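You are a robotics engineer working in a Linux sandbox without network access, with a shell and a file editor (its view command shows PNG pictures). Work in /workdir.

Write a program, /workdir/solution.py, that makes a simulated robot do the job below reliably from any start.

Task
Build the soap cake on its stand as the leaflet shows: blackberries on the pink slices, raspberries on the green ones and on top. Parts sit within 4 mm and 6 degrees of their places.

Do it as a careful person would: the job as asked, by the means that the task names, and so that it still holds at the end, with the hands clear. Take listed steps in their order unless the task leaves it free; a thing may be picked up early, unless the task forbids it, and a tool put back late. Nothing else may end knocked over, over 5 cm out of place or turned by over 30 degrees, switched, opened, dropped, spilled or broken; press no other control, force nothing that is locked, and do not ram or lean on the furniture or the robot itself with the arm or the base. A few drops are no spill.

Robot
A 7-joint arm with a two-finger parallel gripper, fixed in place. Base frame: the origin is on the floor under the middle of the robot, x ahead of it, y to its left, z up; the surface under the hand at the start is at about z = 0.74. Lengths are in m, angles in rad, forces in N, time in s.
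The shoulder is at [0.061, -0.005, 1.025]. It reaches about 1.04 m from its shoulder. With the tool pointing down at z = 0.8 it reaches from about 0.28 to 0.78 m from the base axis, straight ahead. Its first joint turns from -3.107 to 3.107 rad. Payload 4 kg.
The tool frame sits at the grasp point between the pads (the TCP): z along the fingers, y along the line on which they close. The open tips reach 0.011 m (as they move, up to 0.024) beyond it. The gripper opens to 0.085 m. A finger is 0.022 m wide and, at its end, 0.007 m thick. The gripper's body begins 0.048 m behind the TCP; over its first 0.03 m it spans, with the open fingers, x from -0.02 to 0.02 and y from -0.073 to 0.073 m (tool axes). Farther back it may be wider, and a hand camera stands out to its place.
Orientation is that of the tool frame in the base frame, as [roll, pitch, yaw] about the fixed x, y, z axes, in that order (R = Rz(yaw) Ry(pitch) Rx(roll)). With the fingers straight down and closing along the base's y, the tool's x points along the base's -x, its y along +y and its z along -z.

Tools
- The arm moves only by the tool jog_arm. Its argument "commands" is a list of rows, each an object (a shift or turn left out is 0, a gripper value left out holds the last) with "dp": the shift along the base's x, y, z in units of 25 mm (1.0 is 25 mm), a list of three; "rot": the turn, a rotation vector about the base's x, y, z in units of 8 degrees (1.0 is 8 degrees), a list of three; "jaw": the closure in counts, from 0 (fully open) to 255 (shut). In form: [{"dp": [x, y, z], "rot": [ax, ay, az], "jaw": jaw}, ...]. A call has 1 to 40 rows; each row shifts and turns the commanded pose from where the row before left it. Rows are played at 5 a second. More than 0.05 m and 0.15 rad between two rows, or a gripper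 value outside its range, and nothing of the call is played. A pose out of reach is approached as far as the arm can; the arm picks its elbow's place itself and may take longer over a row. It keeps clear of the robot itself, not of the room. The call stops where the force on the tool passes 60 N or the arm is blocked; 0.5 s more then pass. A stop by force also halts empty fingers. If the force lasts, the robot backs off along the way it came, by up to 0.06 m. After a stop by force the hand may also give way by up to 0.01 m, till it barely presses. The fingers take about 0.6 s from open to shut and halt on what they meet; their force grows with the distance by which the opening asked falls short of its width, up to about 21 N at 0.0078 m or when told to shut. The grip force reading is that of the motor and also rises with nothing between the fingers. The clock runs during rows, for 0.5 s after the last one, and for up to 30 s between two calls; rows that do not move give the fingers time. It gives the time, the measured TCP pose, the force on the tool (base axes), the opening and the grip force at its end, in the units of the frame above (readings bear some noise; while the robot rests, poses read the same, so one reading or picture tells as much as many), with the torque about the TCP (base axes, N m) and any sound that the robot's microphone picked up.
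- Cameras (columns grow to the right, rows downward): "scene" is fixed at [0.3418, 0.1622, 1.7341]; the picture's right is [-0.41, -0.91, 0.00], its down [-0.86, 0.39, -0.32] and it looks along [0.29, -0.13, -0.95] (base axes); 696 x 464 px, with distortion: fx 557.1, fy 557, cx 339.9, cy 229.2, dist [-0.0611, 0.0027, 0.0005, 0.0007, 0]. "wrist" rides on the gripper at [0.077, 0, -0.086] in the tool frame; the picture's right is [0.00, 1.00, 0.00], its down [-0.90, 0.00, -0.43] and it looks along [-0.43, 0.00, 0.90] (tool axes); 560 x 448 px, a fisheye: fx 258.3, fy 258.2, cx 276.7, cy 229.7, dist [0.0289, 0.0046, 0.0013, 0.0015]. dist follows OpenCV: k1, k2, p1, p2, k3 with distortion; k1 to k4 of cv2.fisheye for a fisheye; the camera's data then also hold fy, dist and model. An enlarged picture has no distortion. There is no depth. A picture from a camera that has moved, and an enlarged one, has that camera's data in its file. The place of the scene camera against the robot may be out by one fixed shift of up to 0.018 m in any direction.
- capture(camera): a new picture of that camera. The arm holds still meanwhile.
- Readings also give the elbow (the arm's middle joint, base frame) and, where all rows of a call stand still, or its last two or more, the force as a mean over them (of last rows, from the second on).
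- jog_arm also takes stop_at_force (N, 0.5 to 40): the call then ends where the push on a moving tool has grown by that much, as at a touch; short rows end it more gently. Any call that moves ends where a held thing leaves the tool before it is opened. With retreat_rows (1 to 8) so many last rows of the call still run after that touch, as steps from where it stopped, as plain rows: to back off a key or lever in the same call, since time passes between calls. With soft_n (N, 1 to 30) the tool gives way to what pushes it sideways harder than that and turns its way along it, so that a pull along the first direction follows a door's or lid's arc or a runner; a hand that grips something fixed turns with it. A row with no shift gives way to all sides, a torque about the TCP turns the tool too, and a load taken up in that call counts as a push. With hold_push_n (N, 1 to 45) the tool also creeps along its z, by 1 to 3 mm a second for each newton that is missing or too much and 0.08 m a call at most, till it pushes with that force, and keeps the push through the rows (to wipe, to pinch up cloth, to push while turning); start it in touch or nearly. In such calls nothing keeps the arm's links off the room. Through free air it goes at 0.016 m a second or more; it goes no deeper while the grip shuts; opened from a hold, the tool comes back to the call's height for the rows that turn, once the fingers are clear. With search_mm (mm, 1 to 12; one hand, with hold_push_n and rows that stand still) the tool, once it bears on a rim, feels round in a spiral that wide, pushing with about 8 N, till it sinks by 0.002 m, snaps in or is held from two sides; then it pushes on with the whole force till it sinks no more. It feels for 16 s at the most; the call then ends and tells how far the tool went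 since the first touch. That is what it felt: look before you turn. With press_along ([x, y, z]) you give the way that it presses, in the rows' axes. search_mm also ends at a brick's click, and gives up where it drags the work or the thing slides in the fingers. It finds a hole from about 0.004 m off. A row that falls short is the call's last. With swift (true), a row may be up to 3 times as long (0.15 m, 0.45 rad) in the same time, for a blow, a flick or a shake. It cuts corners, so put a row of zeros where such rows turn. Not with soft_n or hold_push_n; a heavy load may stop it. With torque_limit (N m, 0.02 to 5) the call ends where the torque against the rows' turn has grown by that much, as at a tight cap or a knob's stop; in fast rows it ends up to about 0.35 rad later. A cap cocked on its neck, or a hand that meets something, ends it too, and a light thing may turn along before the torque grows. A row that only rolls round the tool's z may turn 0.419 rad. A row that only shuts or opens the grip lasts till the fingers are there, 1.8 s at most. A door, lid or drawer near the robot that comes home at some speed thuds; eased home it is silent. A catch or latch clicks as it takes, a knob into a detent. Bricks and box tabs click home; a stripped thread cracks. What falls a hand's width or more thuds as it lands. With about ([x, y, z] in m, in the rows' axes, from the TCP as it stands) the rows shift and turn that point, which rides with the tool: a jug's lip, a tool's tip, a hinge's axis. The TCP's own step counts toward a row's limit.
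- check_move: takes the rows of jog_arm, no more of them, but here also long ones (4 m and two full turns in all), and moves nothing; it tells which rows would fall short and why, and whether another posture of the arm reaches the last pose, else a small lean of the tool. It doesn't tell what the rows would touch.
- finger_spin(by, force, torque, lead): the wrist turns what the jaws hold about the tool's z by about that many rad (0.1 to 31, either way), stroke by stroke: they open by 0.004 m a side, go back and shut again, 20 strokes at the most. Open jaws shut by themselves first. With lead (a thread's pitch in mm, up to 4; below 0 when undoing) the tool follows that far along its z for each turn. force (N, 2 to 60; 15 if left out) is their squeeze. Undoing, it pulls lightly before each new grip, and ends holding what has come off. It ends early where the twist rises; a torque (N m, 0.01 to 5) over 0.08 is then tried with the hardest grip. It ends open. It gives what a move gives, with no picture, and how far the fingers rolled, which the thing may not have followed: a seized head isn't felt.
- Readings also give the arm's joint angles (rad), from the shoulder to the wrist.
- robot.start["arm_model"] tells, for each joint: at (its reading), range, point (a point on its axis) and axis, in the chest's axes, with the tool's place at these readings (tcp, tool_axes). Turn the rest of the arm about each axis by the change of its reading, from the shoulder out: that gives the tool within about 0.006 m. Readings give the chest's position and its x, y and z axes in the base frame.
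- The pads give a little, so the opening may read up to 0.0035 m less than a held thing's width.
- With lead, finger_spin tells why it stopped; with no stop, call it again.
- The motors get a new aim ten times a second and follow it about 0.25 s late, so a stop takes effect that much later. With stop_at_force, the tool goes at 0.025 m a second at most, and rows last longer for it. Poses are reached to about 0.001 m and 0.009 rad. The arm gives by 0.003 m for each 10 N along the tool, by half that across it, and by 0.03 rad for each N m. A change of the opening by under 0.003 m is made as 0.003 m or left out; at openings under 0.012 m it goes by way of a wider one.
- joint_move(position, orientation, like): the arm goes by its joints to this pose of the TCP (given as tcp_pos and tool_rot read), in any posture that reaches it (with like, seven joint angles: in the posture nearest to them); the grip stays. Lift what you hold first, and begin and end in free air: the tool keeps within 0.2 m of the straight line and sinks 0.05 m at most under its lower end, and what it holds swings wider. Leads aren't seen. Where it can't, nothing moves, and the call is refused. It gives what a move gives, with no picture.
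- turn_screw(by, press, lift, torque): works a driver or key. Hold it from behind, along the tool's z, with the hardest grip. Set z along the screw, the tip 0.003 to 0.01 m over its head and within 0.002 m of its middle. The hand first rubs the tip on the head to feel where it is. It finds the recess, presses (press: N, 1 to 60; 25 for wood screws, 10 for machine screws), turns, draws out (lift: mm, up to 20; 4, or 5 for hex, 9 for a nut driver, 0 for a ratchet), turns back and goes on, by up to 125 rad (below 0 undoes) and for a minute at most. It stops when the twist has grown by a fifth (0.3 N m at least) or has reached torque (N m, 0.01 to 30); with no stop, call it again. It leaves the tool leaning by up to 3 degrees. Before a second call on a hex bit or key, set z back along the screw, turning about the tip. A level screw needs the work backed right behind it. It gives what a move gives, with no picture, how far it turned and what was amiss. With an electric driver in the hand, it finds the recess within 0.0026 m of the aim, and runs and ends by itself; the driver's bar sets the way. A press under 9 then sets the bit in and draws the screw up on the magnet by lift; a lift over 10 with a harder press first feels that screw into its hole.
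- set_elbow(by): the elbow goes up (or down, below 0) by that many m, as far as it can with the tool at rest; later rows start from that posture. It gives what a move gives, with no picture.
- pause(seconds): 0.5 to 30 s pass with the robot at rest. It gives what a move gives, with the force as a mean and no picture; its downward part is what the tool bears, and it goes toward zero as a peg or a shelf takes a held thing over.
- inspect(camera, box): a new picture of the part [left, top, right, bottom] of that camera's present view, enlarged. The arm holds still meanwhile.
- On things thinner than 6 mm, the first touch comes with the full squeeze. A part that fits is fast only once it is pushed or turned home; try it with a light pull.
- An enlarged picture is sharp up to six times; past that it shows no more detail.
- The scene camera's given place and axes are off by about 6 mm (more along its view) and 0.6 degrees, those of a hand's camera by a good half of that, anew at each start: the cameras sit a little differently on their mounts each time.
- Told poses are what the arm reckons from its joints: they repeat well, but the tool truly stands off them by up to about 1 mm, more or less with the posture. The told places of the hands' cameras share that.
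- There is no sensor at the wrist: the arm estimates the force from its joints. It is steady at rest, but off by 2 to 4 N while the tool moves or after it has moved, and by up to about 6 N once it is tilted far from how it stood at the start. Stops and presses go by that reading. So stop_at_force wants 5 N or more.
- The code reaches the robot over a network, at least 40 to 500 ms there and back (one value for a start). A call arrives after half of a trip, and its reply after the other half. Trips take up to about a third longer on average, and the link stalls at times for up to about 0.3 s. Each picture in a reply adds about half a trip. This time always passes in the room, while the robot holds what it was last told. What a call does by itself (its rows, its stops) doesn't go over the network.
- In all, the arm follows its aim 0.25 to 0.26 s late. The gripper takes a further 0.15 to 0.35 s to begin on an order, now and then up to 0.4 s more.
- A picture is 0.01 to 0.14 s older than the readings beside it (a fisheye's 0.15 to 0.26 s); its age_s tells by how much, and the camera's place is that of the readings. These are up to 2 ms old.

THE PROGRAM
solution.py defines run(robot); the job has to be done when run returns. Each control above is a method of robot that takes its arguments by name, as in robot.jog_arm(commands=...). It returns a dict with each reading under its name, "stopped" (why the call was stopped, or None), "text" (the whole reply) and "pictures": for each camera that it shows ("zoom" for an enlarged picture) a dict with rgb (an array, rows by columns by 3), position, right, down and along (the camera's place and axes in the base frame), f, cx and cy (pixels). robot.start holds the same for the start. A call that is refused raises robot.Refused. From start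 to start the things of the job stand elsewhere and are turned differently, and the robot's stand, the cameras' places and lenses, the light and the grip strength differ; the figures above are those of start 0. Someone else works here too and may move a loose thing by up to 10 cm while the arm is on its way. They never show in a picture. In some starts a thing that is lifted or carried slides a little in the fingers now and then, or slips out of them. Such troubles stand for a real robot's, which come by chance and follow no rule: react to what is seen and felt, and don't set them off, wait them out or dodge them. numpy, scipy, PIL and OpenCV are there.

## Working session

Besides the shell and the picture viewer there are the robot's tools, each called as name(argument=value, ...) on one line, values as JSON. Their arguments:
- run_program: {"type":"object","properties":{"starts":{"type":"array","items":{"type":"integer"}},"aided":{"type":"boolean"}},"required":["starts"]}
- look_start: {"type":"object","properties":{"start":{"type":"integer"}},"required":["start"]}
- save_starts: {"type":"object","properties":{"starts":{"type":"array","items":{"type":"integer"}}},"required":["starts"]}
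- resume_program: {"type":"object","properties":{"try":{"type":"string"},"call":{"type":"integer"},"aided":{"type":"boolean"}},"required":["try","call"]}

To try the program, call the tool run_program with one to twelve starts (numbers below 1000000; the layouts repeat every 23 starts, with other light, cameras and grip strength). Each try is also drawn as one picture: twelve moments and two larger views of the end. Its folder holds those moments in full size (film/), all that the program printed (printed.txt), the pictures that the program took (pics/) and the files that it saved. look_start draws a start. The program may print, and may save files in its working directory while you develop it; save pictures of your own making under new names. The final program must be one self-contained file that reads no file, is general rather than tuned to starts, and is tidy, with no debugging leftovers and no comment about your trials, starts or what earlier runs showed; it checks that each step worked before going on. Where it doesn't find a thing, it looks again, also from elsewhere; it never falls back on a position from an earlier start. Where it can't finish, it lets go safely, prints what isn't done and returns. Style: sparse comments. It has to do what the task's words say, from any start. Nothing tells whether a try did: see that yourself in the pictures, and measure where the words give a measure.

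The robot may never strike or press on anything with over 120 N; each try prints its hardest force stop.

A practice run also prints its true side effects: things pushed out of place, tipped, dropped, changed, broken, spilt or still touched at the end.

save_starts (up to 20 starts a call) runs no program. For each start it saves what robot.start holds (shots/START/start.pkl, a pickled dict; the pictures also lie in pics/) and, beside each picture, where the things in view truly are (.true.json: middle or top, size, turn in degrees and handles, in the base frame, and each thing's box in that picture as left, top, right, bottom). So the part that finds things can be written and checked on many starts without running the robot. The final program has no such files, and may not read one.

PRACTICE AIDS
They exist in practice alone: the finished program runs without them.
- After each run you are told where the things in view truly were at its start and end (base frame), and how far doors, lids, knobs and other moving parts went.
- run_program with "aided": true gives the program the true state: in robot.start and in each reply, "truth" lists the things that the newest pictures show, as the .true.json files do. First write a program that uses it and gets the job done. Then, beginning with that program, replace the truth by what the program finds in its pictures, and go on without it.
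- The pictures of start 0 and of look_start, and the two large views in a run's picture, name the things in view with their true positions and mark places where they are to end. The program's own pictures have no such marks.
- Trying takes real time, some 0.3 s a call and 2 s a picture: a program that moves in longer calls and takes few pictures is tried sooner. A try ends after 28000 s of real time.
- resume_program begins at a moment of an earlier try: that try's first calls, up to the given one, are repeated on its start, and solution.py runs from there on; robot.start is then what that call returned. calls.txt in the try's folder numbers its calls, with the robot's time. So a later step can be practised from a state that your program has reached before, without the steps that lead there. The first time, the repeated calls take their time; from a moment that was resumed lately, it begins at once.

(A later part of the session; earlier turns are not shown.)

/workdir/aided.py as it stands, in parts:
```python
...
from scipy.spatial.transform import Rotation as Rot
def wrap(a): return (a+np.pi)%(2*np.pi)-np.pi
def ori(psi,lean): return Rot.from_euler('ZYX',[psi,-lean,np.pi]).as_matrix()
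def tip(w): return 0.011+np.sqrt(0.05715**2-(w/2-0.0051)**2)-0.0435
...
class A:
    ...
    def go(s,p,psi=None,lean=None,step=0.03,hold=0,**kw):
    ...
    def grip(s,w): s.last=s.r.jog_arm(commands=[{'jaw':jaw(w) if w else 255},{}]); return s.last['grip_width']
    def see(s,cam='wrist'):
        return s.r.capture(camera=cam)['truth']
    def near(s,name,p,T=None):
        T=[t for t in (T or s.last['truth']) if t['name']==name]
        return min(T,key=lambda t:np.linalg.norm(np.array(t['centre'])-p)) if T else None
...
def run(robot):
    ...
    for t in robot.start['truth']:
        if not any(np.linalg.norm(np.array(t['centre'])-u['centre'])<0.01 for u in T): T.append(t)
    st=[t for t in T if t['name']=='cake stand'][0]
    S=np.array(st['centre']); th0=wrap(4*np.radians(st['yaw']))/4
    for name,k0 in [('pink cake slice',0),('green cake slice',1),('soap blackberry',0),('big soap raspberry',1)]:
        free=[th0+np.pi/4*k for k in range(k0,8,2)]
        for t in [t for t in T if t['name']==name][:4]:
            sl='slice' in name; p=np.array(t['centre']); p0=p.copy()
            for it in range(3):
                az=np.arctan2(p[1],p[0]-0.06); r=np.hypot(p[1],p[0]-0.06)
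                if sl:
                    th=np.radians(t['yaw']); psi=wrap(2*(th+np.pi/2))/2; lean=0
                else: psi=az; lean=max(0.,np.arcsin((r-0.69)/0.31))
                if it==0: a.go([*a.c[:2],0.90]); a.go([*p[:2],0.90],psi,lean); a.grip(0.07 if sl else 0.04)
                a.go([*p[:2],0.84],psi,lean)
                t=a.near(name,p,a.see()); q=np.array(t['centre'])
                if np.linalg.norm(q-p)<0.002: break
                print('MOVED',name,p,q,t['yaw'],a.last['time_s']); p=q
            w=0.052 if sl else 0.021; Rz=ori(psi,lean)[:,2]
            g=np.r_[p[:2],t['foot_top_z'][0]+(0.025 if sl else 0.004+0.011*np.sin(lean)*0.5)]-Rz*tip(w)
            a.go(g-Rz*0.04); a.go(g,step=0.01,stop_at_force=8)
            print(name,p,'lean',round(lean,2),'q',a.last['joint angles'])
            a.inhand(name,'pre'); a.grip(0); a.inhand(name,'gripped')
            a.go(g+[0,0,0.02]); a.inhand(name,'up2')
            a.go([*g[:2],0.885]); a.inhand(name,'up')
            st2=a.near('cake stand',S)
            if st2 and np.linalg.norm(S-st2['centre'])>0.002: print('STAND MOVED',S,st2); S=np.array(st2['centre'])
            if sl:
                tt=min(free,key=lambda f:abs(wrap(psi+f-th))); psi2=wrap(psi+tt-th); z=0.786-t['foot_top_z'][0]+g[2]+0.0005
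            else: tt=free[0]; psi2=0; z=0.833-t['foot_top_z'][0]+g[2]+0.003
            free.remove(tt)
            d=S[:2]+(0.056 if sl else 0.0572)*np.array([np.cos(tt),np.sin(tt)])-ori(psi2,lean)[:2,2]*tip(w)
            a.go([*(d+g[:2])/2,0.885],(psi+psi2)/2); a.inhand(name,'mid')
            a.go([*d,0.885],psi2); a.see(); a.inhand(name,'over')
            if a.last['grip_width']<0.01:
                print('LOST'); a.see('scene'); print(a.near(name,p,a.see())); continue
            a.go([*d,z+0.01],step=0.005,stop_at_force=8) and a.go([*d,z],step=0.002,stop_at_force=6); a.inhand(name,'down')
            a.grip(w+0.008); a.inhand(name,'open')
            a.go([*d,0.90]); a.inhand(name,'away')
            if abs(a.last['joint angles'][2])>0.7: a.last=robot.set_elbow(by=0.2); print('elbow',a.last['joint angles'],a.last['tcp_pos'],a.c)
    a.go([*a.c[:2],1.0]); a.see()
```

```bash
cd /workdir; cut -c1-130 runs/006_start0/printed.txt | awk '(NR>=32 && NR<70) || (NR>110 && NR<140)'
```

```text
pink cake slice [0.629 0.219 0.771] lean 0 q [0.372, 0.956, 0.019, 1.182, -0.019, 1.005, -0.356]
   pre t 87.9 off [  0.9   1.5 -17.5] yaw -90 tilt 0 w 0.0696 0.0 [-0.3, -1.5, 1.7] []
   gripped t 90.0 off [ -0.1   0.3 -17.9] yaw -90 tilt 0 w 0.0525 20.4 [-0.5, -1.3, 1.4] []
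   up2 t 90.8 off [  0.8   0.4 -17.3] yaw -90 tilt 0 w 0.0525 21.3 [-0.5, -0.2, -1.1] []
   up t 92.0 off [  0.5   0.2 -17.2] yaw -90 tilt 0 w 0.0525 20.9 [-2.0, 0.1, 0.0] []
   mid t 94.0 off [  0.4  -0.4 -17.8] yaw -90 tilt 1 w 0.0525 20.3 [1.3, 3.0, 2.6] []
   over t 96.0 off [ -0.2   0.  -17. ] yaw -90 tilt 6 w 0.0525 21.0 [-0.8, -0.7, -0.3] []
  STOP stopped in row 6: the force on the tool changed by as much as was asked; the commanded pose now lies on the row's line, as 
   down t 100.4 off [  0.2  -0.1 -17.7] yaw -90 tilt 6 w 0.0525 21.3 [-1.0, 0.3, 1.0] []
   open t 101.6 off [ -0.8  -1.1 -17.7] yaw -90 tilt 4 w 0.06 0.1 [-0.6, 0.3, 0.9] []
   away t 102.8 off [ -1.1  -1.5 -84.4] yaw -90 tilt 4 w 0.06 0.1 [-2.0, 0.2, 0.4] []
green cake slice [0.629 0.317 0.771] lean 0 q [0.517, 1.061, 0.031, 0.942, -0.031, 1.145, -0.494]
   pre t 112.6 off [ -0.3   0.8 -17.8] yaw 90 tilt 0 w 0.0696 0.0 [-0.3, -0.9, 0.6] []
   gripped t 114.5 off [ -0.3  -0.2 -18.8] yaw 90 tilt 0 w 0.0525 20.7 [-1.3, -1.8, 0.1] []
   up2 t 115.3 off [ -0.6  -0.1 -18.7] yaw 90 tilt 0 w 0.0525 20.8 [-0.3, -0.9, -1.3] []
   up t 116.6 off [ -0.2   0.4 -18.8] yaw 90 tilt 0 w 0.0525 20.7 [-1.2, -0.8, -0.9] []
   mid t 118.2 off [ -0.8  -0.6 -19.1] yaw 91 tilt 0 w 0.0525 20.6 [-0.5, -0.6, -0.1] []
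   over t 119.8 off [ -0.5  -0.8 -18.2] yaw 90 tilt 1 w 0.0525 20.7 [-0.3, -1.9, -0.7] []
  STOP stopped in row 4: the force on the tool changed by as much as was asked; the commanded pose now lies on the row's line, as 
   down t 121.2 off [ -0.4  -0.3 -17.9] yaw 90 tilt 1 w 0.0525 20.8 [-0.5, -0.6, -0.6] []
   open t 123.0 off [ -5.3  -5.6 -30.9] yaw 74 tilt 42 w 0.06 0.8 [-0.6, 0.5, -0.1] []
   away t 123.8 off [ -12.    80.7 -130.4] yaw -96 tilt 94 w 0.06 0.0 [-0.9, -0.8, 2.1] []
green cake slice [ 0.618 -0.183  0.771] lean 0 q [-0.314, 0.908, 0.01, 1.288, -0.014, 0.942, 0.438]
   pre t 132.9 off [  0.1   0.4 -18.9] yaw 90 tilt 0 w 0.0699 0.0 [0.8, -0.9, 0.6] []
   gripped t 135.0 off [  0.    0.3 -19.4] yaw 90 tilt 0 w 0.0525 21.1 [-0.4, -0.9, 0.4] []
   up2 t 135.9 off [  0.4   0.  -19.5] yaw 90 tilt 0 w 0.0525 20.8 [-1.1, 0.5, -1.7] []
   up t 137.1 off [ -0.1   0.  -18.7] yaw 90 tilt 0 w 0.0525 21.0 [-1.2, -0.1, -0.6] []
   mid t 138.7 off [  0.1   0.2 -18.9] yaw 89 tilt 0 w 0.0525 21.1 [-2.1, 0.1, -1.8] []
   over t 140.4 off [ 0.4 -0.8 -9.1] yaw 90 tilt 11 w 0.0525 20.6 [-0.3, 0.2, 0.5] []
  STOP stopped in row 7: the force on the tool changed by as much as was asked; the commanded pose now lies on the row's line, as 
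   down t 142.5 off [-0.1  1.  -9.2] yaw 90 tilt 28 w 0.0525 21.1 [1.0, -1.6, 0.8] []
   open t 143.9 off [ 73.2 -15.8 -63.4] yaw 110 tilt 48 w 0.06 0.0 [-0.1, 0.0, 1.0] []
   away t 144.9 off [  82.9  -17.1 -115.5] yaw 128 tilt 58 w 0.06 0.1 [-1.1, -0.4, -1.7] []
green cake slice [ 0.522 -0.193  0.771] lean 0 q [-0.387, 0.752, 0.017, 1.655, -0.017, 0.733, 0.517]
   pre t 153.8 off [  1.8  -0.4 -17.9] yaw 90 tilt 0 w 0.0699 0.0 [0.1, 0.1, 1.7] []
   gripped t 155.9 off [  1.8   0.5 -18.1] yaw 90 tilt 0 w 0.0525 21.1 [-0.3, 0.3, 1.0] []
   up2 t 156.7 off [  2.1   0.3 -17.7] yaw 90 tilt 0 w 0.0525 20.5 [-1.3, 0.2, -1.3] []
   up t 157.8 off [  1.2  -0.5 -18.2] yaw 90 tilt 0 w 0.0525 20.5 [-1.6, 0.4, -1.1] []
   up t 247.2 off [  0.7  -0.9 -16.7] yaw -69 tilt 7 w 0.0197 20.8 [-0.8, -1.3, -1.1] []
   mid t 249.6 off [  1.1  -0.9 -17. ] yaw -70 tilt 8 w 0.0197 20.6 [-0.7, -1.8, 1.4] []
   over t 251.1 off [  1.   0. -17.] yaw -69 tilt 8 w 0.0197 20.6 [-1.3, -0.3, 1.4] []
   down t 254.3 off [  0.6  -0.8 -16.5] yaw -69 tilt 8 w 0.0197 20.7 [-1.6, -1.7, 3.4] []
   open t 255.6 off [  0.5   0.3 -20. ] yaw -68 tilt 0 w 0.0293 0.1 [-1.1, -1.0, 2.4] []
   away t 256.6 off [  0.9   0.8 -55.4] yaw -68 tilt 0 w 0.0293 0.1 [-0.7, 0.5, 0.1] []
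soap blackberry [ 0.713 -0.197  0.754] lean 0.0 q [-0.26, 1.171, 0.094, 0.749, -0.089, 1.236, 0.033]
   pre t 266.6 off [  1.   -2.8 -17.7] yaw -67 tilt 0 w 0.0403 0.0 [-1.4, -0.2, 1.7] []
   gripped t 268.0 off [  2.   -0.8 -17.1] yaw -67 tilt 0 w 0.0197 20.9 [-1.3, -0.3, 2.3] []
   up2 t 268.9 off [  2.   -0.2 -17.7] yaw -67 tilt 0 w 0.0197 20.9 [-1.1, 1.0, 0.8] []
   up t 270.3 off [  2.1  -0.5 -17.3] yaw -67 tilt 0 w 0.0197 20.9 [-1.8, 0.2, 0.7] []
   mid t 272.6 off [  2.   -0.9 -17.3] yaw -68 tilt 0 w 0.0197 21.0 [-1.6, 0.1, -0.1] []
   over t 274.2 off [  1.6  -0.1 -17.1] yaw -68 tilt 0 w 0.0197 20.6 [-0.6, -1.5, -0.5] []
   down t 277.4 off [  2.2  -0.3 -17.4] yaw -68 tilt 0 w 0.0197 20.9 [-1.9, -1.5, 3.2] []
   open t 278.8 off [  1.3  -2.5 -19.9] yaw -67 tilt 0 w 0.0293 0.0 [-2.0, -1.5, 1.9] []
   away t 279.7 off [  1.9  -2.2 -55.8] yaw -67 tilt 0 w 0.0293 0.0 [-2.0, -0.1, 0.5] []
big soap raspberry [0.722 0.243 0.754] lean 0.05 q [0.339, 1.201, -0.045, 0.681, 0.044, 1.218, -0.019]
   pre t 289.3 off [  1.1 -50.8 -18.1] yaw -110 tilt 0 w 0.0403 0.0 [-1.4, -0.4, 0.6] []
   gripped t 290.9 off [  1.1 -50.9 -18.2] yaw -110 tilt 0 w 0.0 15.2 [-2.0, -0.1, 0.2] []
   up2 t 291.7 off [  1.2 -51.5 -38. ] yaw -110 tilt 0 w 0.0 15.5 [-1.7, -1.0, -1.0] []
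   up t 293.2 off [   0.7  -51.1 -130.2] yaw -110 tilt 0 w 0.0 15.4 [-1.7, 1.9, -0.4] []
   mid t 294.6 off [ -23.2   70.7 -130.7] yaw -104 tilt 0 w 0.0 15.5 [-0.8, -0.5, -0.3] []
   over t 296.0 off [  39.6  157.8 -130.3] yaw -94 tilt 0 w 0.0 15.6 [-1.2, 0.1, 0.6] []
LOST
{'name': 'big soap raspberry', 'centre': [0.722, 0.193, 0.754], 'size': [0.021, 0.021, 0.021], 'yaw': -90.0, 'tilt': 0, 'foot_top_
big soap raspberry [0.722 0.193 0.754] lean 0.0 q [0.274, 1.201, -0.031, 0.679, 0.03, 1.265, -0.014]
   pre t 305.1 off [ -0.1  -1.5 -18.2] yaw -106 tilt 0 w 0.04 0.0 [-1.9, -0.8, 0.9] []
   gripped t 306.5 off [ -0.9  -0.5 -17. ] yaw -112 tilt 1 w 0.0197 20.3 [-1.2, -0.8, 0.5] []
   up2 t 307.3 off [ -0.6  -0.3 -17.3] yaw -112 tilt 1 w 0.0197 21.0 [-0.9, -0.7, 0.0] []
```

View /workdir/runs/006_start0/film.png

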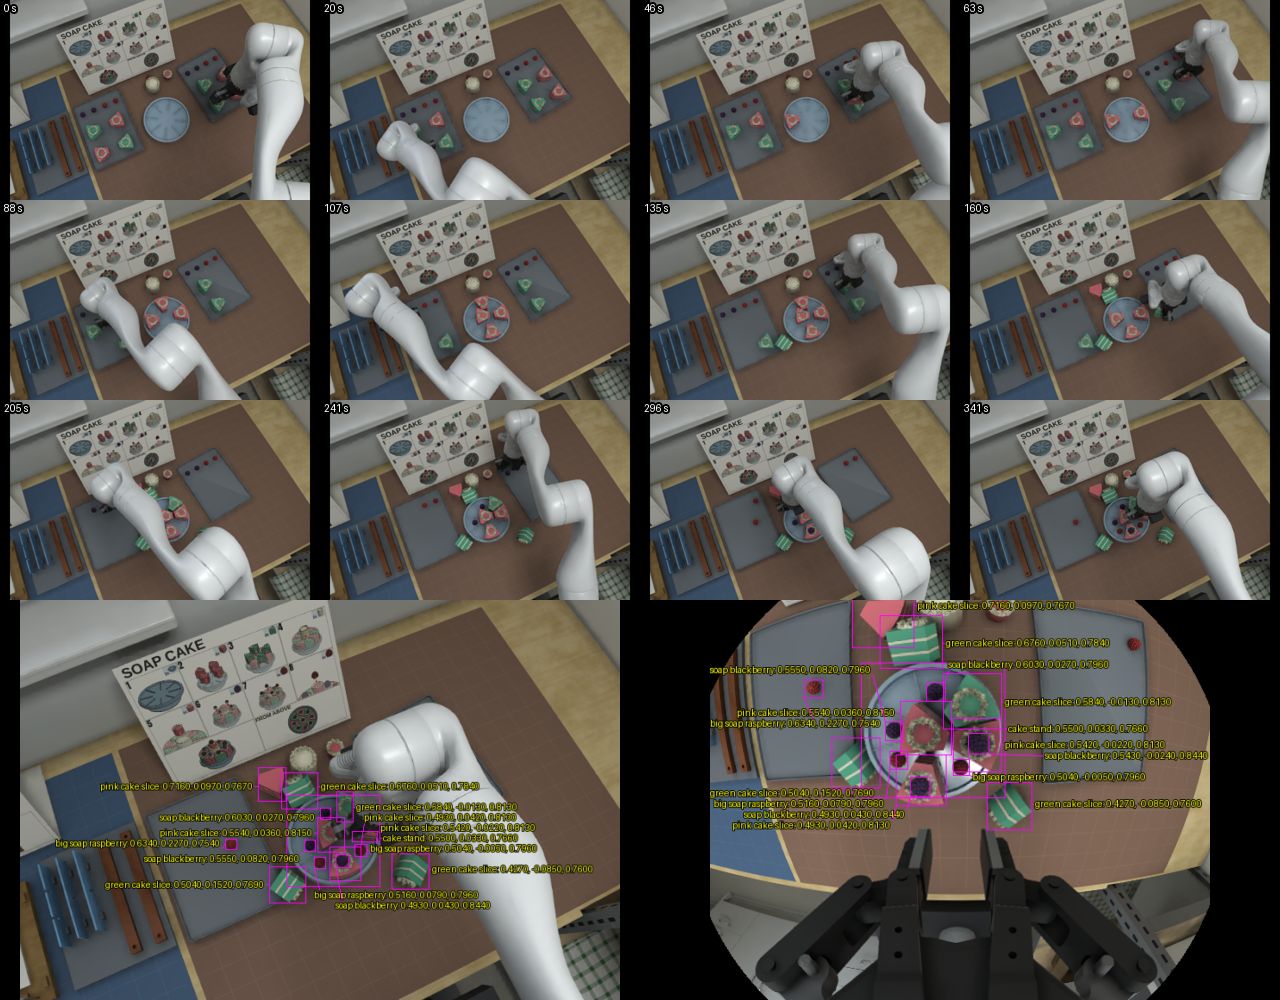

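```bash
cd /workdir; python3 - <<'EOF'
s=open('aided.py').read()
s=s.replace("def wrap(a)","import builtins\nLOG=open('log.txt','w')\ndef print(*a): builtins.print(*a,file=LOG,flush=True)\ndef wrap(a)",1)
s=s.replace("0.885","0.905").replace("0.90]","0.91]")
old=s[s.index("            for it in range(3):"):s.index("            print(name,p,'lean'")]
new='''            for it in range(4):
                az=np.arctan2(p[1],p[0]-0.06); r=np.hypot(p[1],p[0]-0.06)
                if sl:
                    th=np.radians(t['yaw']); psi=wrap(2*(th+np.pi/2))/2; lean=0
                else: psi=az; lean=max(0.,np.arcsin((r-0.69)/0.31))
                a.go([*a.c[:2],0.91]); a.go([*p[:2],0.91],psi,lean); a.grip(0.07 if sl else 0.04)
                w=0.052 if sl else 0.021; Rz=ori(psi,lean)[:,2]
                g=np.r_[p[:2],t['foot_top_z'][0]+(0.025 if sl else 0.004+0.011*np.sin(lean)*0.5)]-Rz*tip(w)
                for d in (0.09,0.06,0.04,0.02,0):
                    a.go(g-Rz*d,step=0.01,stop_at_force=8)
                    t=a.near(name,p,a.see() if d==0.09 else None); q=np.array(t['centre'])
                    if np.linalg.norm(q-p)>0.002: break
                else: break
                print('MOVED',name,'d',d,p,[(u['centre'],u['yaw']) for u in a.see() if u['name']==name],a.last['time_s'])
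                t=[u for u in a.see()+a.see('scene') if u['name']==name and u['centre'][2]<0.79 and min(np.linalg.norm(np.array(u['centre'])-v['centre']) for v in T)>0.002][0]; p=np.array(t['centre'])
'''
s=s.replace(old,new)
s=s.replace("            a.go([*d,z+0.01]","""            u=a.near(name,np.array(a.last['tcp_pos'])); e=S[:2]+(0.056 if sl else 0.0572)*np.array([np.cos(tt),np.sin(tt)])-u['centre'][:2]; d=d+e
            z=(0.786 if sl else 0.836)+a.last['tcp_pos'][2]-u['foot_top_z'][0]; a.go([*d,0.905])
            a.go([*d,z+0.01]""")
s=s.replace("print('LOST'); a.see('scene'); print(a.near(name,p,a.see())); continue","print('LOST',[(u['centre'],u['yaw'],u['tilt']) for u in a.see('scene')+a.see() if u['name']==name]); continue")
open('aided.py','w').write(s)
EOF
cp aided.py solution.py
```

```text
(no output)
```

run_program(starts=[1,2,3,4,5,6,7,8], aided=true)

```text
start 1: the program ran to its end; ended at 494 s after 314 calls; force stops 0; side effects: none; picture: runs/007_start1/film.png
truly, at the start (base frame, m): cake stand middle [0.56, 0.041, 0.766], turned -91.0 degrees; pink cake slice middle [0.534, 0.314, 0.771], turned 90.0 degrees; soap blackberry middle [0.724, 0.34, 0.754], turned -90.0 degrees; green cake slice middle [0.631, 0.314, 0.771], turned 90.0 degrees; big soap raspberry middle [0.724, 0.24, 0.754], turned -90.0 degrees; pink cake slice middle [0.413, -0.263, 0.771], turned -105.0 degrees; soap blackberry middle [0.724, 0.29, 0.754], turned -90.0 degrees; green cake slice middle [0.531, -0.193, 0.771], turned 75.0 degrees; big soap raspberry middle [0.724, 0.19, 0.754], turned -90.0 degrees; pink cake slice middle [0.507, -0.288, 0.771], turned -105.0 degrees; soap blackberry middle [0.628, -0.192, 0.754], turned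 -105.0 degrees; green cake slice middle [0.438, -0.169, 0.771], turned 75.0 degrees; big soap raspberry middle [0.603, -0.288, 0.754], turned -105.0 degrees; pink cake slice middle [0.631, 0.216, 0.771], turned -90.0 degrees; soap blackberry middle [0.615, -0.24, 0.754], turned -105.0 degrees; green cake slice middle [0.534, 0.216, 0.771], turned -90.0 degrees
truly, at the end (base frame, m): cake stand middle [0.56, 0.041, 0.766], turned -91.0 degrees; pink cake slice middle [0.561, 0.098, 0.813], turned 89.0 degrees; soap blackberry middle [0.619, 0.04, 0.844], turned -114.0 degrees; green cake slice middle [0.521, 0.081, 0.813], turned 134.0 degrees; big soap raspberry middle [0.601, 0.08, 0.844], turned -113.0 degrees; pink cake slice middle [0.559, -0.016, 0.813], turned -91.0 degrees; soap blackberry middle [0.562, 0.099, 0.844], turned -112.0 degrees; green cake slice middle [0.6, 0.08, 0.813], turned 44.0 degrees; big soap raspberry middle [0.519, 0.082, 0.844], turned -113.0 degrees; pink cake slice middle [0.616, 0.04, 0.813], turned -1.0 degrees; soap blackberry middle [0.503, 0.042, 0.844], turned -85.0 degrees; green cake slice middle [0.519, 0.001, 0.813], turned -136.0 degrees; big soap raspberry middle [0.519, 0.0, 0.844], turned -68.0 degrees; pink cake slice middle [0.504, 0.042, 0.813], turned 179.0 degrees; soap blackberry middle [0.558, -0.015, 0.844], turned -81.0 degrees; green cake slice middle [0.598, 0.001, 0.813], turned -45.0 degrees

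start 2: the program ran to its end; ended at 514 s after 303 calls; force stops 0; side effects: none; picture: runs/007_start2/film.png
truly, at the start (base frame, m): cake stand middle [0.598, 0.02, 0.766], turned -90.0 degrees; pink cake slice middle [0.504, 0.323, 0.771], turned 90.0 degrees; soap blackberry middle [0.694, 0.349, 0.754], turned -90.0 degrees; green cake slice middle [0.601, 0.323, 0.771], turned 90.0 degrees; big soap raspberry middle [0.694, 0.249, 0.754], turned -90.0 degrees; pink cake slice middle [0.475, -0.286, 0.771], turned -89.0 degrees; soap blackberry middle [0.694, 0.299, 0.754], turned -90.0 degrees; green cake slice middle [0.57, -0.187, 0.771], turned 91.0 degrees; big soap raspberry middle [0.694, 0.199, 0.754], turned -90.0 degrees; pink cake slice middle [0.572, -0.284, 0.771], turned -89.0 degrees; soap blackberry middle [0.662, -0.159, 0.754], turned -89.0 degrees; green cake slice middle [0.473, -0.189, 0.771], turned 91.0 degrees; big soap raspberry middle [0.664, -0.259, 0.754], turned -89.0 degrees; pink cake slice middle [0.601, 0.225, 0.771], turned -90.0 degrees; soap blackberry middle [0.663, -0.209, 0.754], turned -89.0 degrees; green cake slice middle [0.504, 0.225, 0.771], turned -90.0 degrees
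truly, at the end (base frame, m): cake stand middle [0.598, 0.02, 0.766], turned -90.0 degrees; pink cake slice middle [0.598, 0.077, 0.813], turned 90.0 degrees; soap blackberry middle [0.654, 0.019, 0.844], turned -115.0 degrees; green cake slice middle [0.638, 0.06, 0.813], turned 45.0 degrees; big soap raspberry middle [0.639, 0.061, 0.844], turned -112.0 degrees; pink cake slice middle [0.598, -0.036, 0.813], turned -90.0 degrees; soap blackberry middle [0.599, 0.077, 0.844], turned -112.0 degrees; green cake slice middle [0.558, 0.059, 0.813], turned 135.0 degrees; big soap raspberry middle [0.558, 0.061, 0.844], turned -111.0 degrees; pink cake slice middle [0.654, 0.02, 0.813], turned 0.0 degrees; soap blackberry middle [0.541, 0.02, 0.844], turned -68.0 degrees; green cake slice middle [0.559, -0.02, 0.813], turned -135.0 degrees; big soap raspberry middle [0.557, -0.021, 0.844], turned -68.0 degrees; pink cake slice middle [0.543, 0.02, 0.813], turned -180.0 degrees; soap blackberry middle [0.599, -0.037, 0.844], turned -67.0 degrees; green cake slice middle [0.638, -0.019, 0.813], turned -45.0 degrees

start 3: the program ran to its end; ended at 559 s after 301 calls; force stops 0; side effects: none; picture: runs/007_start3/film.png
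truly, at the start (base frame, m): cake stand middle [0.594, 0.13, 0.766], turned -90.0 degrees; pink cake slice middle [0.489, 0.42, 0.771], turned 85.0 degrees; soap blackberry middle [0.68, 0.429, 0.754], turned -95.0 degrees; green cake slice middle [0.585, 0.411, 0.771], turned 85.0 degrees; big soap raspberry middle [0.671, 0.329, 0.754], turned -95.0 degrees; pink cake slice middle [0.518, -0.143, 0.771], turned -92.0 degrees; soap blackberry middle [0.676, 0.379, 0.754], turned -95.0 degrees; green cake slice middle [0.618, -0.049, 0.771], turned 88.0 degrees; big soap raspberry middle [0.667, 0.28, 0.754], turned -95.0 degrees; pink cake slice middle [0.615, -0.147, 0.771], turned -92.0 degrees; soap blackberry middle [0.712, -0.027, 0.754], turned -92.0 degrees; green cake slice middle [0.522, -0.045, 0.771], turned 88.0 degrees; big soap raspberry middle [0.708, -0.127, 0.754], turned -92.0 degrees; pink cake slice middle [0.576, 0.314, 0.771], turned -95.0 degrees; soap blackberry middle [0.71, -0.077, 0.754], turned -92.0 degrees; green cake slice middle [0.48, 0.323, 0.771], turned -95.0 degrees
truly, at the end (base frame, m): cake stand middle [0.594, 0.13, 0.766], turned -90.0 degrees; pink cake slice middle [0.594, 0.186, 0.813], turned 90.0 degrees; soap blackberry middle [0.684, 0.431, 0.754], turned -77.0 degrees; green cake slice middle [0.634, 0.17, 0.813], turned 45.0 degrees; big soap raspberry middle [0.636, 0.169, 0.844], turned -116.0 degrees; pink cake slice middle [0.594, 0.075, 0.813], turned -90.0 degrees; soap blackberry middle [0.677, 0.381, 0.754], turned -81.0 degrees; green cake slice middle [0.555, 0.17, 0.813], turned 135.0 degrees; big soap raspberry middle [0.555, 0.171, 0.844], turned -112.0 degrees; pink cake slice middle [0.65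, 0.131, 0.813], turned 0.0 degrees; soap blackberry middle [0.537, 0.129, 0.844], turned -90.0 degrees; green cake slice middle [0.634, 0.09, 0.813], turned -44.0 degrees; big soap raspberry middle [0.555, 0.083, 0.796], turned -65.0 degrees; pink cake slice middle [0.538, 0.131, 0.813], turned 180.0 degrees; soap blackberry middle [0.713, -0.077, 0.754], turned -74.0 degrees; green cake slice middle [0.479, 0.324, 0.771], turned -92.0 degrees

start 4: the program ran to its end; ended at 492 s after 298 calls; force stops 0; side effects: none; picture: runs/007_start4/film.png
truly, at the start (base frame, m): cake stand middle [0.558, 0.027, 0.766], turned -93.0 degrees; pink cake slice middle [0.51, 0.302, 0.771], turned 96.0 degrees; soap blackberry middle [0.696, 0.346, 0.754], turned -84.0 degrees; green cake slice middle [0.606, 0.311, 0.771], turned 96.0 degrees; big soap raspberry middle [0.706, 0.247, 0.754], turned -84.0 degrees; pink cake slice middle [0.471, -0.26, 0.771], turned -100.0 degrees; soap blackberry middle [0.701, 0.296, 0.754], turned -84.0 degrees; green cake slice middle [0.583, -0.181, 0.771], turned 80.0 degrees; big soap raspberry middle [0.711, 0.197, 0.754], turned -84.0 degrees; pink cake slice middle [0.566, -0.277, 0.771], turned -100.0 degrees; soap blackberry middle [0.679, -0.172, 0.754], turned -100.0 degrees; green cake slice middle [0.488, -0.164, 0.771], turned 80.0 degrees; big soap raspberry middle [0.662, -0.27, 0.754], turned -100.0 degrees; pink cake slice middle [0.616, 0.214, 0.771], turned -84.0 degrees; soap blackberry middle [0.671, -0.221, 0.754], turned -100.0 degrees; green cake slice middle [0.519, 0.205, 0.771], turned -84.0 degrees
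truly, at the end (base frame, m): cake stand middle [0.558, 0.027, 0.766], turned -93.0 degrees; pink cake slice middle [0.562, 0.084, 0.813], turned 86.0 degrees; soap blackberry middle [0.685, 0.34, 0.754], turned -79.0 degrees; green cake slice middle [0.52, 0.068, 0.813], turned 132.0 degrees; big soap raspberry middle [0.602, 0.066, 0.844], turned -111.0 degrees; pink cake slice middle [0.555, -0.029, 0.813], turned -93.0 degrees; soap blackberry middle [0.56, 0.085, 0.844], turned -112.0 degrees; green cake slice middle [0.6, 0.064, 0.813], turned 42.0 degrees; big soap raspberry middle [0.521, 0.071, 0.844], turned -113.0 degrees; pink cake slice middle [0.614, 0.024, 0.813], turned -3.0 degrees; soap blackberry middle [0.689, -0.173, 0.754], turned -71.0 degrees; green cake slice middle [0.516, -0.01, 0.813], turned -138.0 degrees; big soap raspberry middle [0.515, -0.012, 0.844], turned -67.0 degrees; pink cake slice middle [0.502, 0.03, 0.813], turned 177.0 degrees; soap blackberry middle [0.556, -0.029, 0.844], turned -79.0 degrees; green cake slice middle [0.595, -0.015, 0.813], turned -49.0 degrees

start 5: the program ran to its end; ended at 462 s after 308 calls; force stops 0; side effects: none; picture: runs/007_start5/film.png
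truly, at the start (base frame, m): cake stand middle [0.573, 0.144, 0.766], turned -88.0 degrees; pink cake slice middle [0.465, 0.417, 0.771], turned 89.0 degrees; soap blackberry middle [0.655, 0.441, 0.754], turned -91.0 degrees; green cake slice middle [0.562, 0.416, 0.771], turned 89.0 degrees; big soap raspberry middle [0.653, 0.341, 0.754], turned -91.0 degrees; pink cake slice middle [0.522, -0.179, 0.771], turned -92.0 degrees; soap blackberry middle [0.654, 0.391, 0.754], turned -91.0 degrees; green cake slice middle [0.623, -0.085, 0.771], turned 88.0 degrees; big soap raspberry middle [0.653, 0.291, 0.754], turned -91.0 degrees; pink cake slice middle [0.619, -0.183, 0.771], turned -92.0 degrees; soap blackberry middle [0.717, -0.063, 0.754], turned -92.0 degrees; green cake slice middle [0.526, -0.081, 0.771], turned 88.0 degrees; big soap raspberry middle [0.713, -0.163, 0.754], turned -92.0 degrees; pink cake slice middle [0.56, 0.319, 0.771], turned -91.0 degrees; soap blackberry middle [0.715, -0.113, 0.754], turned -92.0 degrees; green cake slice middle [0.463, 0.32, 0.771], turned -91.0 degrees
truly, at the end (base frame, m): cake stand middle [0.573, 0.144, 0.766], turned -88.0 degrees; pink cake slice middle [0.572, 0.2, 0.813], turned 92.0 degrees; soap blackberry middle [0.63, 0.145, 0.844], turned -125.0 degrees; green cake slice middle [0.611, 0.185, 0.813], turned 47.0 degrees; big soap raspberry middle [0.651, 0.337, 0.754], turned -82.0 degrees; pink cake slice middle [0.575, 0.088, 0.813], turned -88.0 degrees; soap blackberry middle [0.57, 0.202, 0.844], turned -111.0 degrees; green cake slice middle [0.532, 0.183, 0.813], turned 137.0 degrees; big soap raspberry middle [0.531, 0.182, 0.844], turned -113.0 degrees; pink cake slice middle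 [0.517, 0.142, 0.813], turned -178.0 degrees; soap blackberry middle [0.717, -0.062, 0.754], turned -89.0 degrees; green cake slice middle [0.614, 0.105, 0.813], turned -43.0 degrees; big soap raspberry middle [0.534, 0.103, 0.844], turned -54.0 degrees; pink cake slice middle [0.63, 0.146, 0.813], turned 2.0 degrees; soap blackberry middle [0.576, 0.087, 0.844], turned -67.0 degrees; green cake slice middle [0.535, 0.103, 0.813], turned -133.0 degrees

start 6: the program ran to its end; ended at 552 s after 304 calls; force stops 0; side effects: none; picture: runs/007_start6/film.png
truly, at the start (base frame, m): cake stand middle [0.605, 0.03, 0.766], turned -90.0 degrees; pink cake slice middle [0.534, 0.314, 0.771], turned 90.0 degrees; soap blackberry middle [0.724, 0.34, 0.754], turned -90.0 degrees; green cake slice middle [0.631, 0.314, 0.771], turned 90.0 degrees; big soap raspberry middle [0.724, 0.24, 0.754], turned -90.0 degrees; pink cake slice middle [0.506, -0.257, 0.771], turned -93.0 degrees; soap blackberry middle [0.724, 0.29, 0.754], turned -90.0 degrees; green cake slice middle [0.608, -0.165, 0.771], turned 87.0 degrees; big soap raspberry middle [0.724, 0.19, 0.754], turned -90.0 degrees; pink cake slice middle [0.603, -0.262, 0.771], turned -93.0 degrees; soap blackberry middle [0.702, -0.143, 0.754], turned -93.0 degrees; green cake slice middle [0.511, -0.16, 0.771], turned 87.0 degrees; big soap raspberry middle [0.697, -0.243, 0.754], turned -93.0 degrees; pink cake slice middle [0.631, 0.216, 0.771], turned -90.0 degrees; soap blackberry middle [0.7, -0.193, 0.754], turned -93.0 degrees; green cake slice middle [0.534, 0.216, 0.771], turned -90.0 degrees
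truly, at the end (base frame, m): cake stand middle [0.605, 0.03, 0.766], turned -90.0 degrees; pink cake slice middle [0.605, 0.085, 0.813], turned 90.0 degrees; soap blackberry middle [0.664, 0.03, 0.844], turned -109.0 degrees; green cake slice middle [0.645, 0.07, 0.813], turned 45.0 degrees; big soap raspberry middle [0.646, 0.07, 0.844], turned -113.0 degrees; pink cake slice middle [0.606, -0.027, 0.813], turned -90.0 degrees; soap blackberry middle [0.719, 0.293, 0.754], turned -88.0 degrees; green cake slice middle [0.49, -0.079, 0.765], turned 172.0 degrees; big soap raspberry middle [0.729, 0.252, 0.754], turned -90.0 degrees; pink cake slice middle [0.661, 0.03, 0.813], turned 0.0 degrees; soap blackberry middle [0.548, 0.03, 0.844], turned -67.0 degrees; green cake slice middle [0.565, -0.01, 0.813], turned -135.0 degrees; big soap raspberry middle [0.566, -0.011, 0.844], turned -69.0 degrees; pink cake slice middle [0.548, 0.031, 0.813], turned 179.0 degrees; soap blackberry middle [0.605, -0.027, 0.844], turned -68.0 degrees; green cake slice middle [0.645, -0.009, 0.813], turned -45.0 degrees

start 7: the program ran to its end; ended at 525 s after 304 calls; force stops 0; side effects: none; picture: runs/007_start7/film.png
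truly, at the start (base frame, m): cake stand middle [0.547, 0.036, 0.766], turned -95.0 degrees; pink cake slice middle [0.534, 0.314, 0.771], turned 90.0 degrees; soap blackberry middle [0.724, 0.34, 0.754], turned -90.0 degrees; green cake slice middle [0.631, 0.314, 0.771], turned 90.0 degrees; big soap raspberry middle [0.724, 0.24, 0.754], turned -90.0 degrees; pink cake slice middle [0.445, -0.328, 0.771], turned -66.0 degrees; soap blackberry middle [0.724, 0.29, 0.754], turned -90.0 degrees; green cake slice middle [0.494, -0.199, 0.771], turned 114.0 degrees; big soap raspberry middle [0.724, 0.19, 0.754], turned -90.0 degrees; pink cake slice middle [0.534, -0.288, 0.771], turned -66.0 degrees; soap blackberry middle [0.568, -0.137, 0.754], turned -66.0 degrees; green cake slice middle [0.405, -0.239, 0.771], turned 114.0 degrees; big soap raspberry middle [0.609, -0.228, 0.754], turned -66.0 degrees; pink cake slice middle [0.631, 0.216, 0.771], turned -90.0 degrees; soap blackberry middle [0.588, -0.183, 0.754], turned -66.0 degrees; green cake slice middle [0.534, 0.216, 0.771], turned -90.0 degrees
truly, at the end (base frame, m): cake stand middle [0.547, 0.036, 0.766], turned -95.0 degrees; pink cake slice middle [0.552, 0.092, 0.813], turned 85.0 degrees; soap blackberry middle [0.603, 0.031, 0.844], turned -112.0 degrees; green cake slice middle [0.511, 0.079, 0.813], turned 130.0 degrees; big soap raspberry middle [0.591, 0.073, 0.844], turned -112.0 degrees; pink cake slice middle [0.542, -0.02, 0.813], turned -95.0 degrees; soap blackberry middle [0.552, 0.093, 0.844], turned -113.0 degrees; green cake slice middle [0.591, 0.072, 0.813], turned 40.0 degrees; big soap raspberry middle [0.51, 0.08, 0.844], turned -113.0 degrees; pink cake slice middle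 [0.603, 0.031, 0.813], turned -5.0 degrees; soap blackberry middle [0.491, 0.041, 0.844], turned -51.0 degrees; green cake slice middle [0.504, 0.001, 0.813], turned -140.0 degrees; big soap raspberry middle [0.504, -0.001, 0.844], turned -44.0 degrees; pink cake slice middle [0.492, 0.041, 0.813], turned 175.0 degrees; soap blackberry middle [0.543, -0.021, 0.844], turned -47.0 degrees; green cake slice middle [0.583, -0.008, 0.813], turned -50.0 degrees

start 8: the program ran to its end; ended at 442 s after 305 calls; force stops 0; side effects: none; picture: runs/007_start8/film.png
truly, at the start (base frame, m): cake stand middle [0.628, -0.012, 0.766], turned -96.0 degrees; pink cake slice middle [0.553, 0.269, 0.771], turned 89.0 degrees; soap blackberry middle [0.744, 0.292, 0.754], turned -91.0 degrees; green cake slice middle [0.65, 0.267, 0.771], turned 89.0 degrees; big soap raspberry middle [0.742, 0.192, 0.754], turned -91.0 degrees; pink cake slice middle [0.461, -0.322, 0.771], turned -100.0 degrees; soap blackberry middle [0.743, 0.242, 0.754], turned -91.0 degrees; green cake slice middle [0.573, -0.243, 0.771], turned 80.0 degrees; big soap raspberry middle [0.741, 0.142, 0.754], turned -91.0 degrees; pink cake slice middle [0.556, -0.339, 0.771], turned -100.0 degrees; soap blackberry middle [0.669, -0.233, 0.754], turned -100.0 degrees; green cake slice middle [0.477, -0.226, 0.771], turned 80.0 degrees; big soap raspberry middle [0.652, -0.331, 0.754], turned -100.0 degrees; pink cake slice middle [0.649, 0.17, 0.771], turned -91.0 degrees; soap blackberry middle [0.66, -0.282, 0.754], turned -100.0 degrees; green cake slice middle [0.552, 0.171, 0.771], turned -91.0 degrees
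truly, at the end (base frame, m): cake stand middle [0.628, -0.012, 0.766], turned -96.0 degrees; pink cake slice middle [0.634, 0.044, 0.813], turned 84.0 degrees; soap blackberry middle [0.744, 0.293, 0.754], turned -89.0 degrees; green cake slice middle [0.593, 0.032, 0.813], turned 129.0 degrees; big soap raspberry middle [0.672, 0.023, 0.844], turned -113.0 degrees; pink cake slice middle [0.621, -0.067, 0.813], turned -96.0 degrees; soap blackberry middle [0.634, 0.044, 0.844], turned -113.0 degrees; green cake slice middle [0.672, 0.023, 0.813], turned 39.0 degrees; big soap raspberry middle [0.741, 0.14, 0.754], turned -101.0 degrees; pink cake slice middle [0.685, -0.019, 0.813], turned -6.0 degrees; soap blackberry middle [0.571, -0.007, 0.844], turned -68.0 degrees; green cake slice middle [0.584, -0.048, 0.813], turned -141.0 degrees; big soap raspberry middle [0.583, -0.047, 0.844], turned -68.0 degrees; pink cake slice middle [0.571, -0.006, 0.813], turned 174.0 degrees; soap blackberry middle [0.621, -0.067, 0.844], turned -67.0 degrees; green cake slice middle [0.663, -0.056, 0.813], turned -51.0 degrees
```

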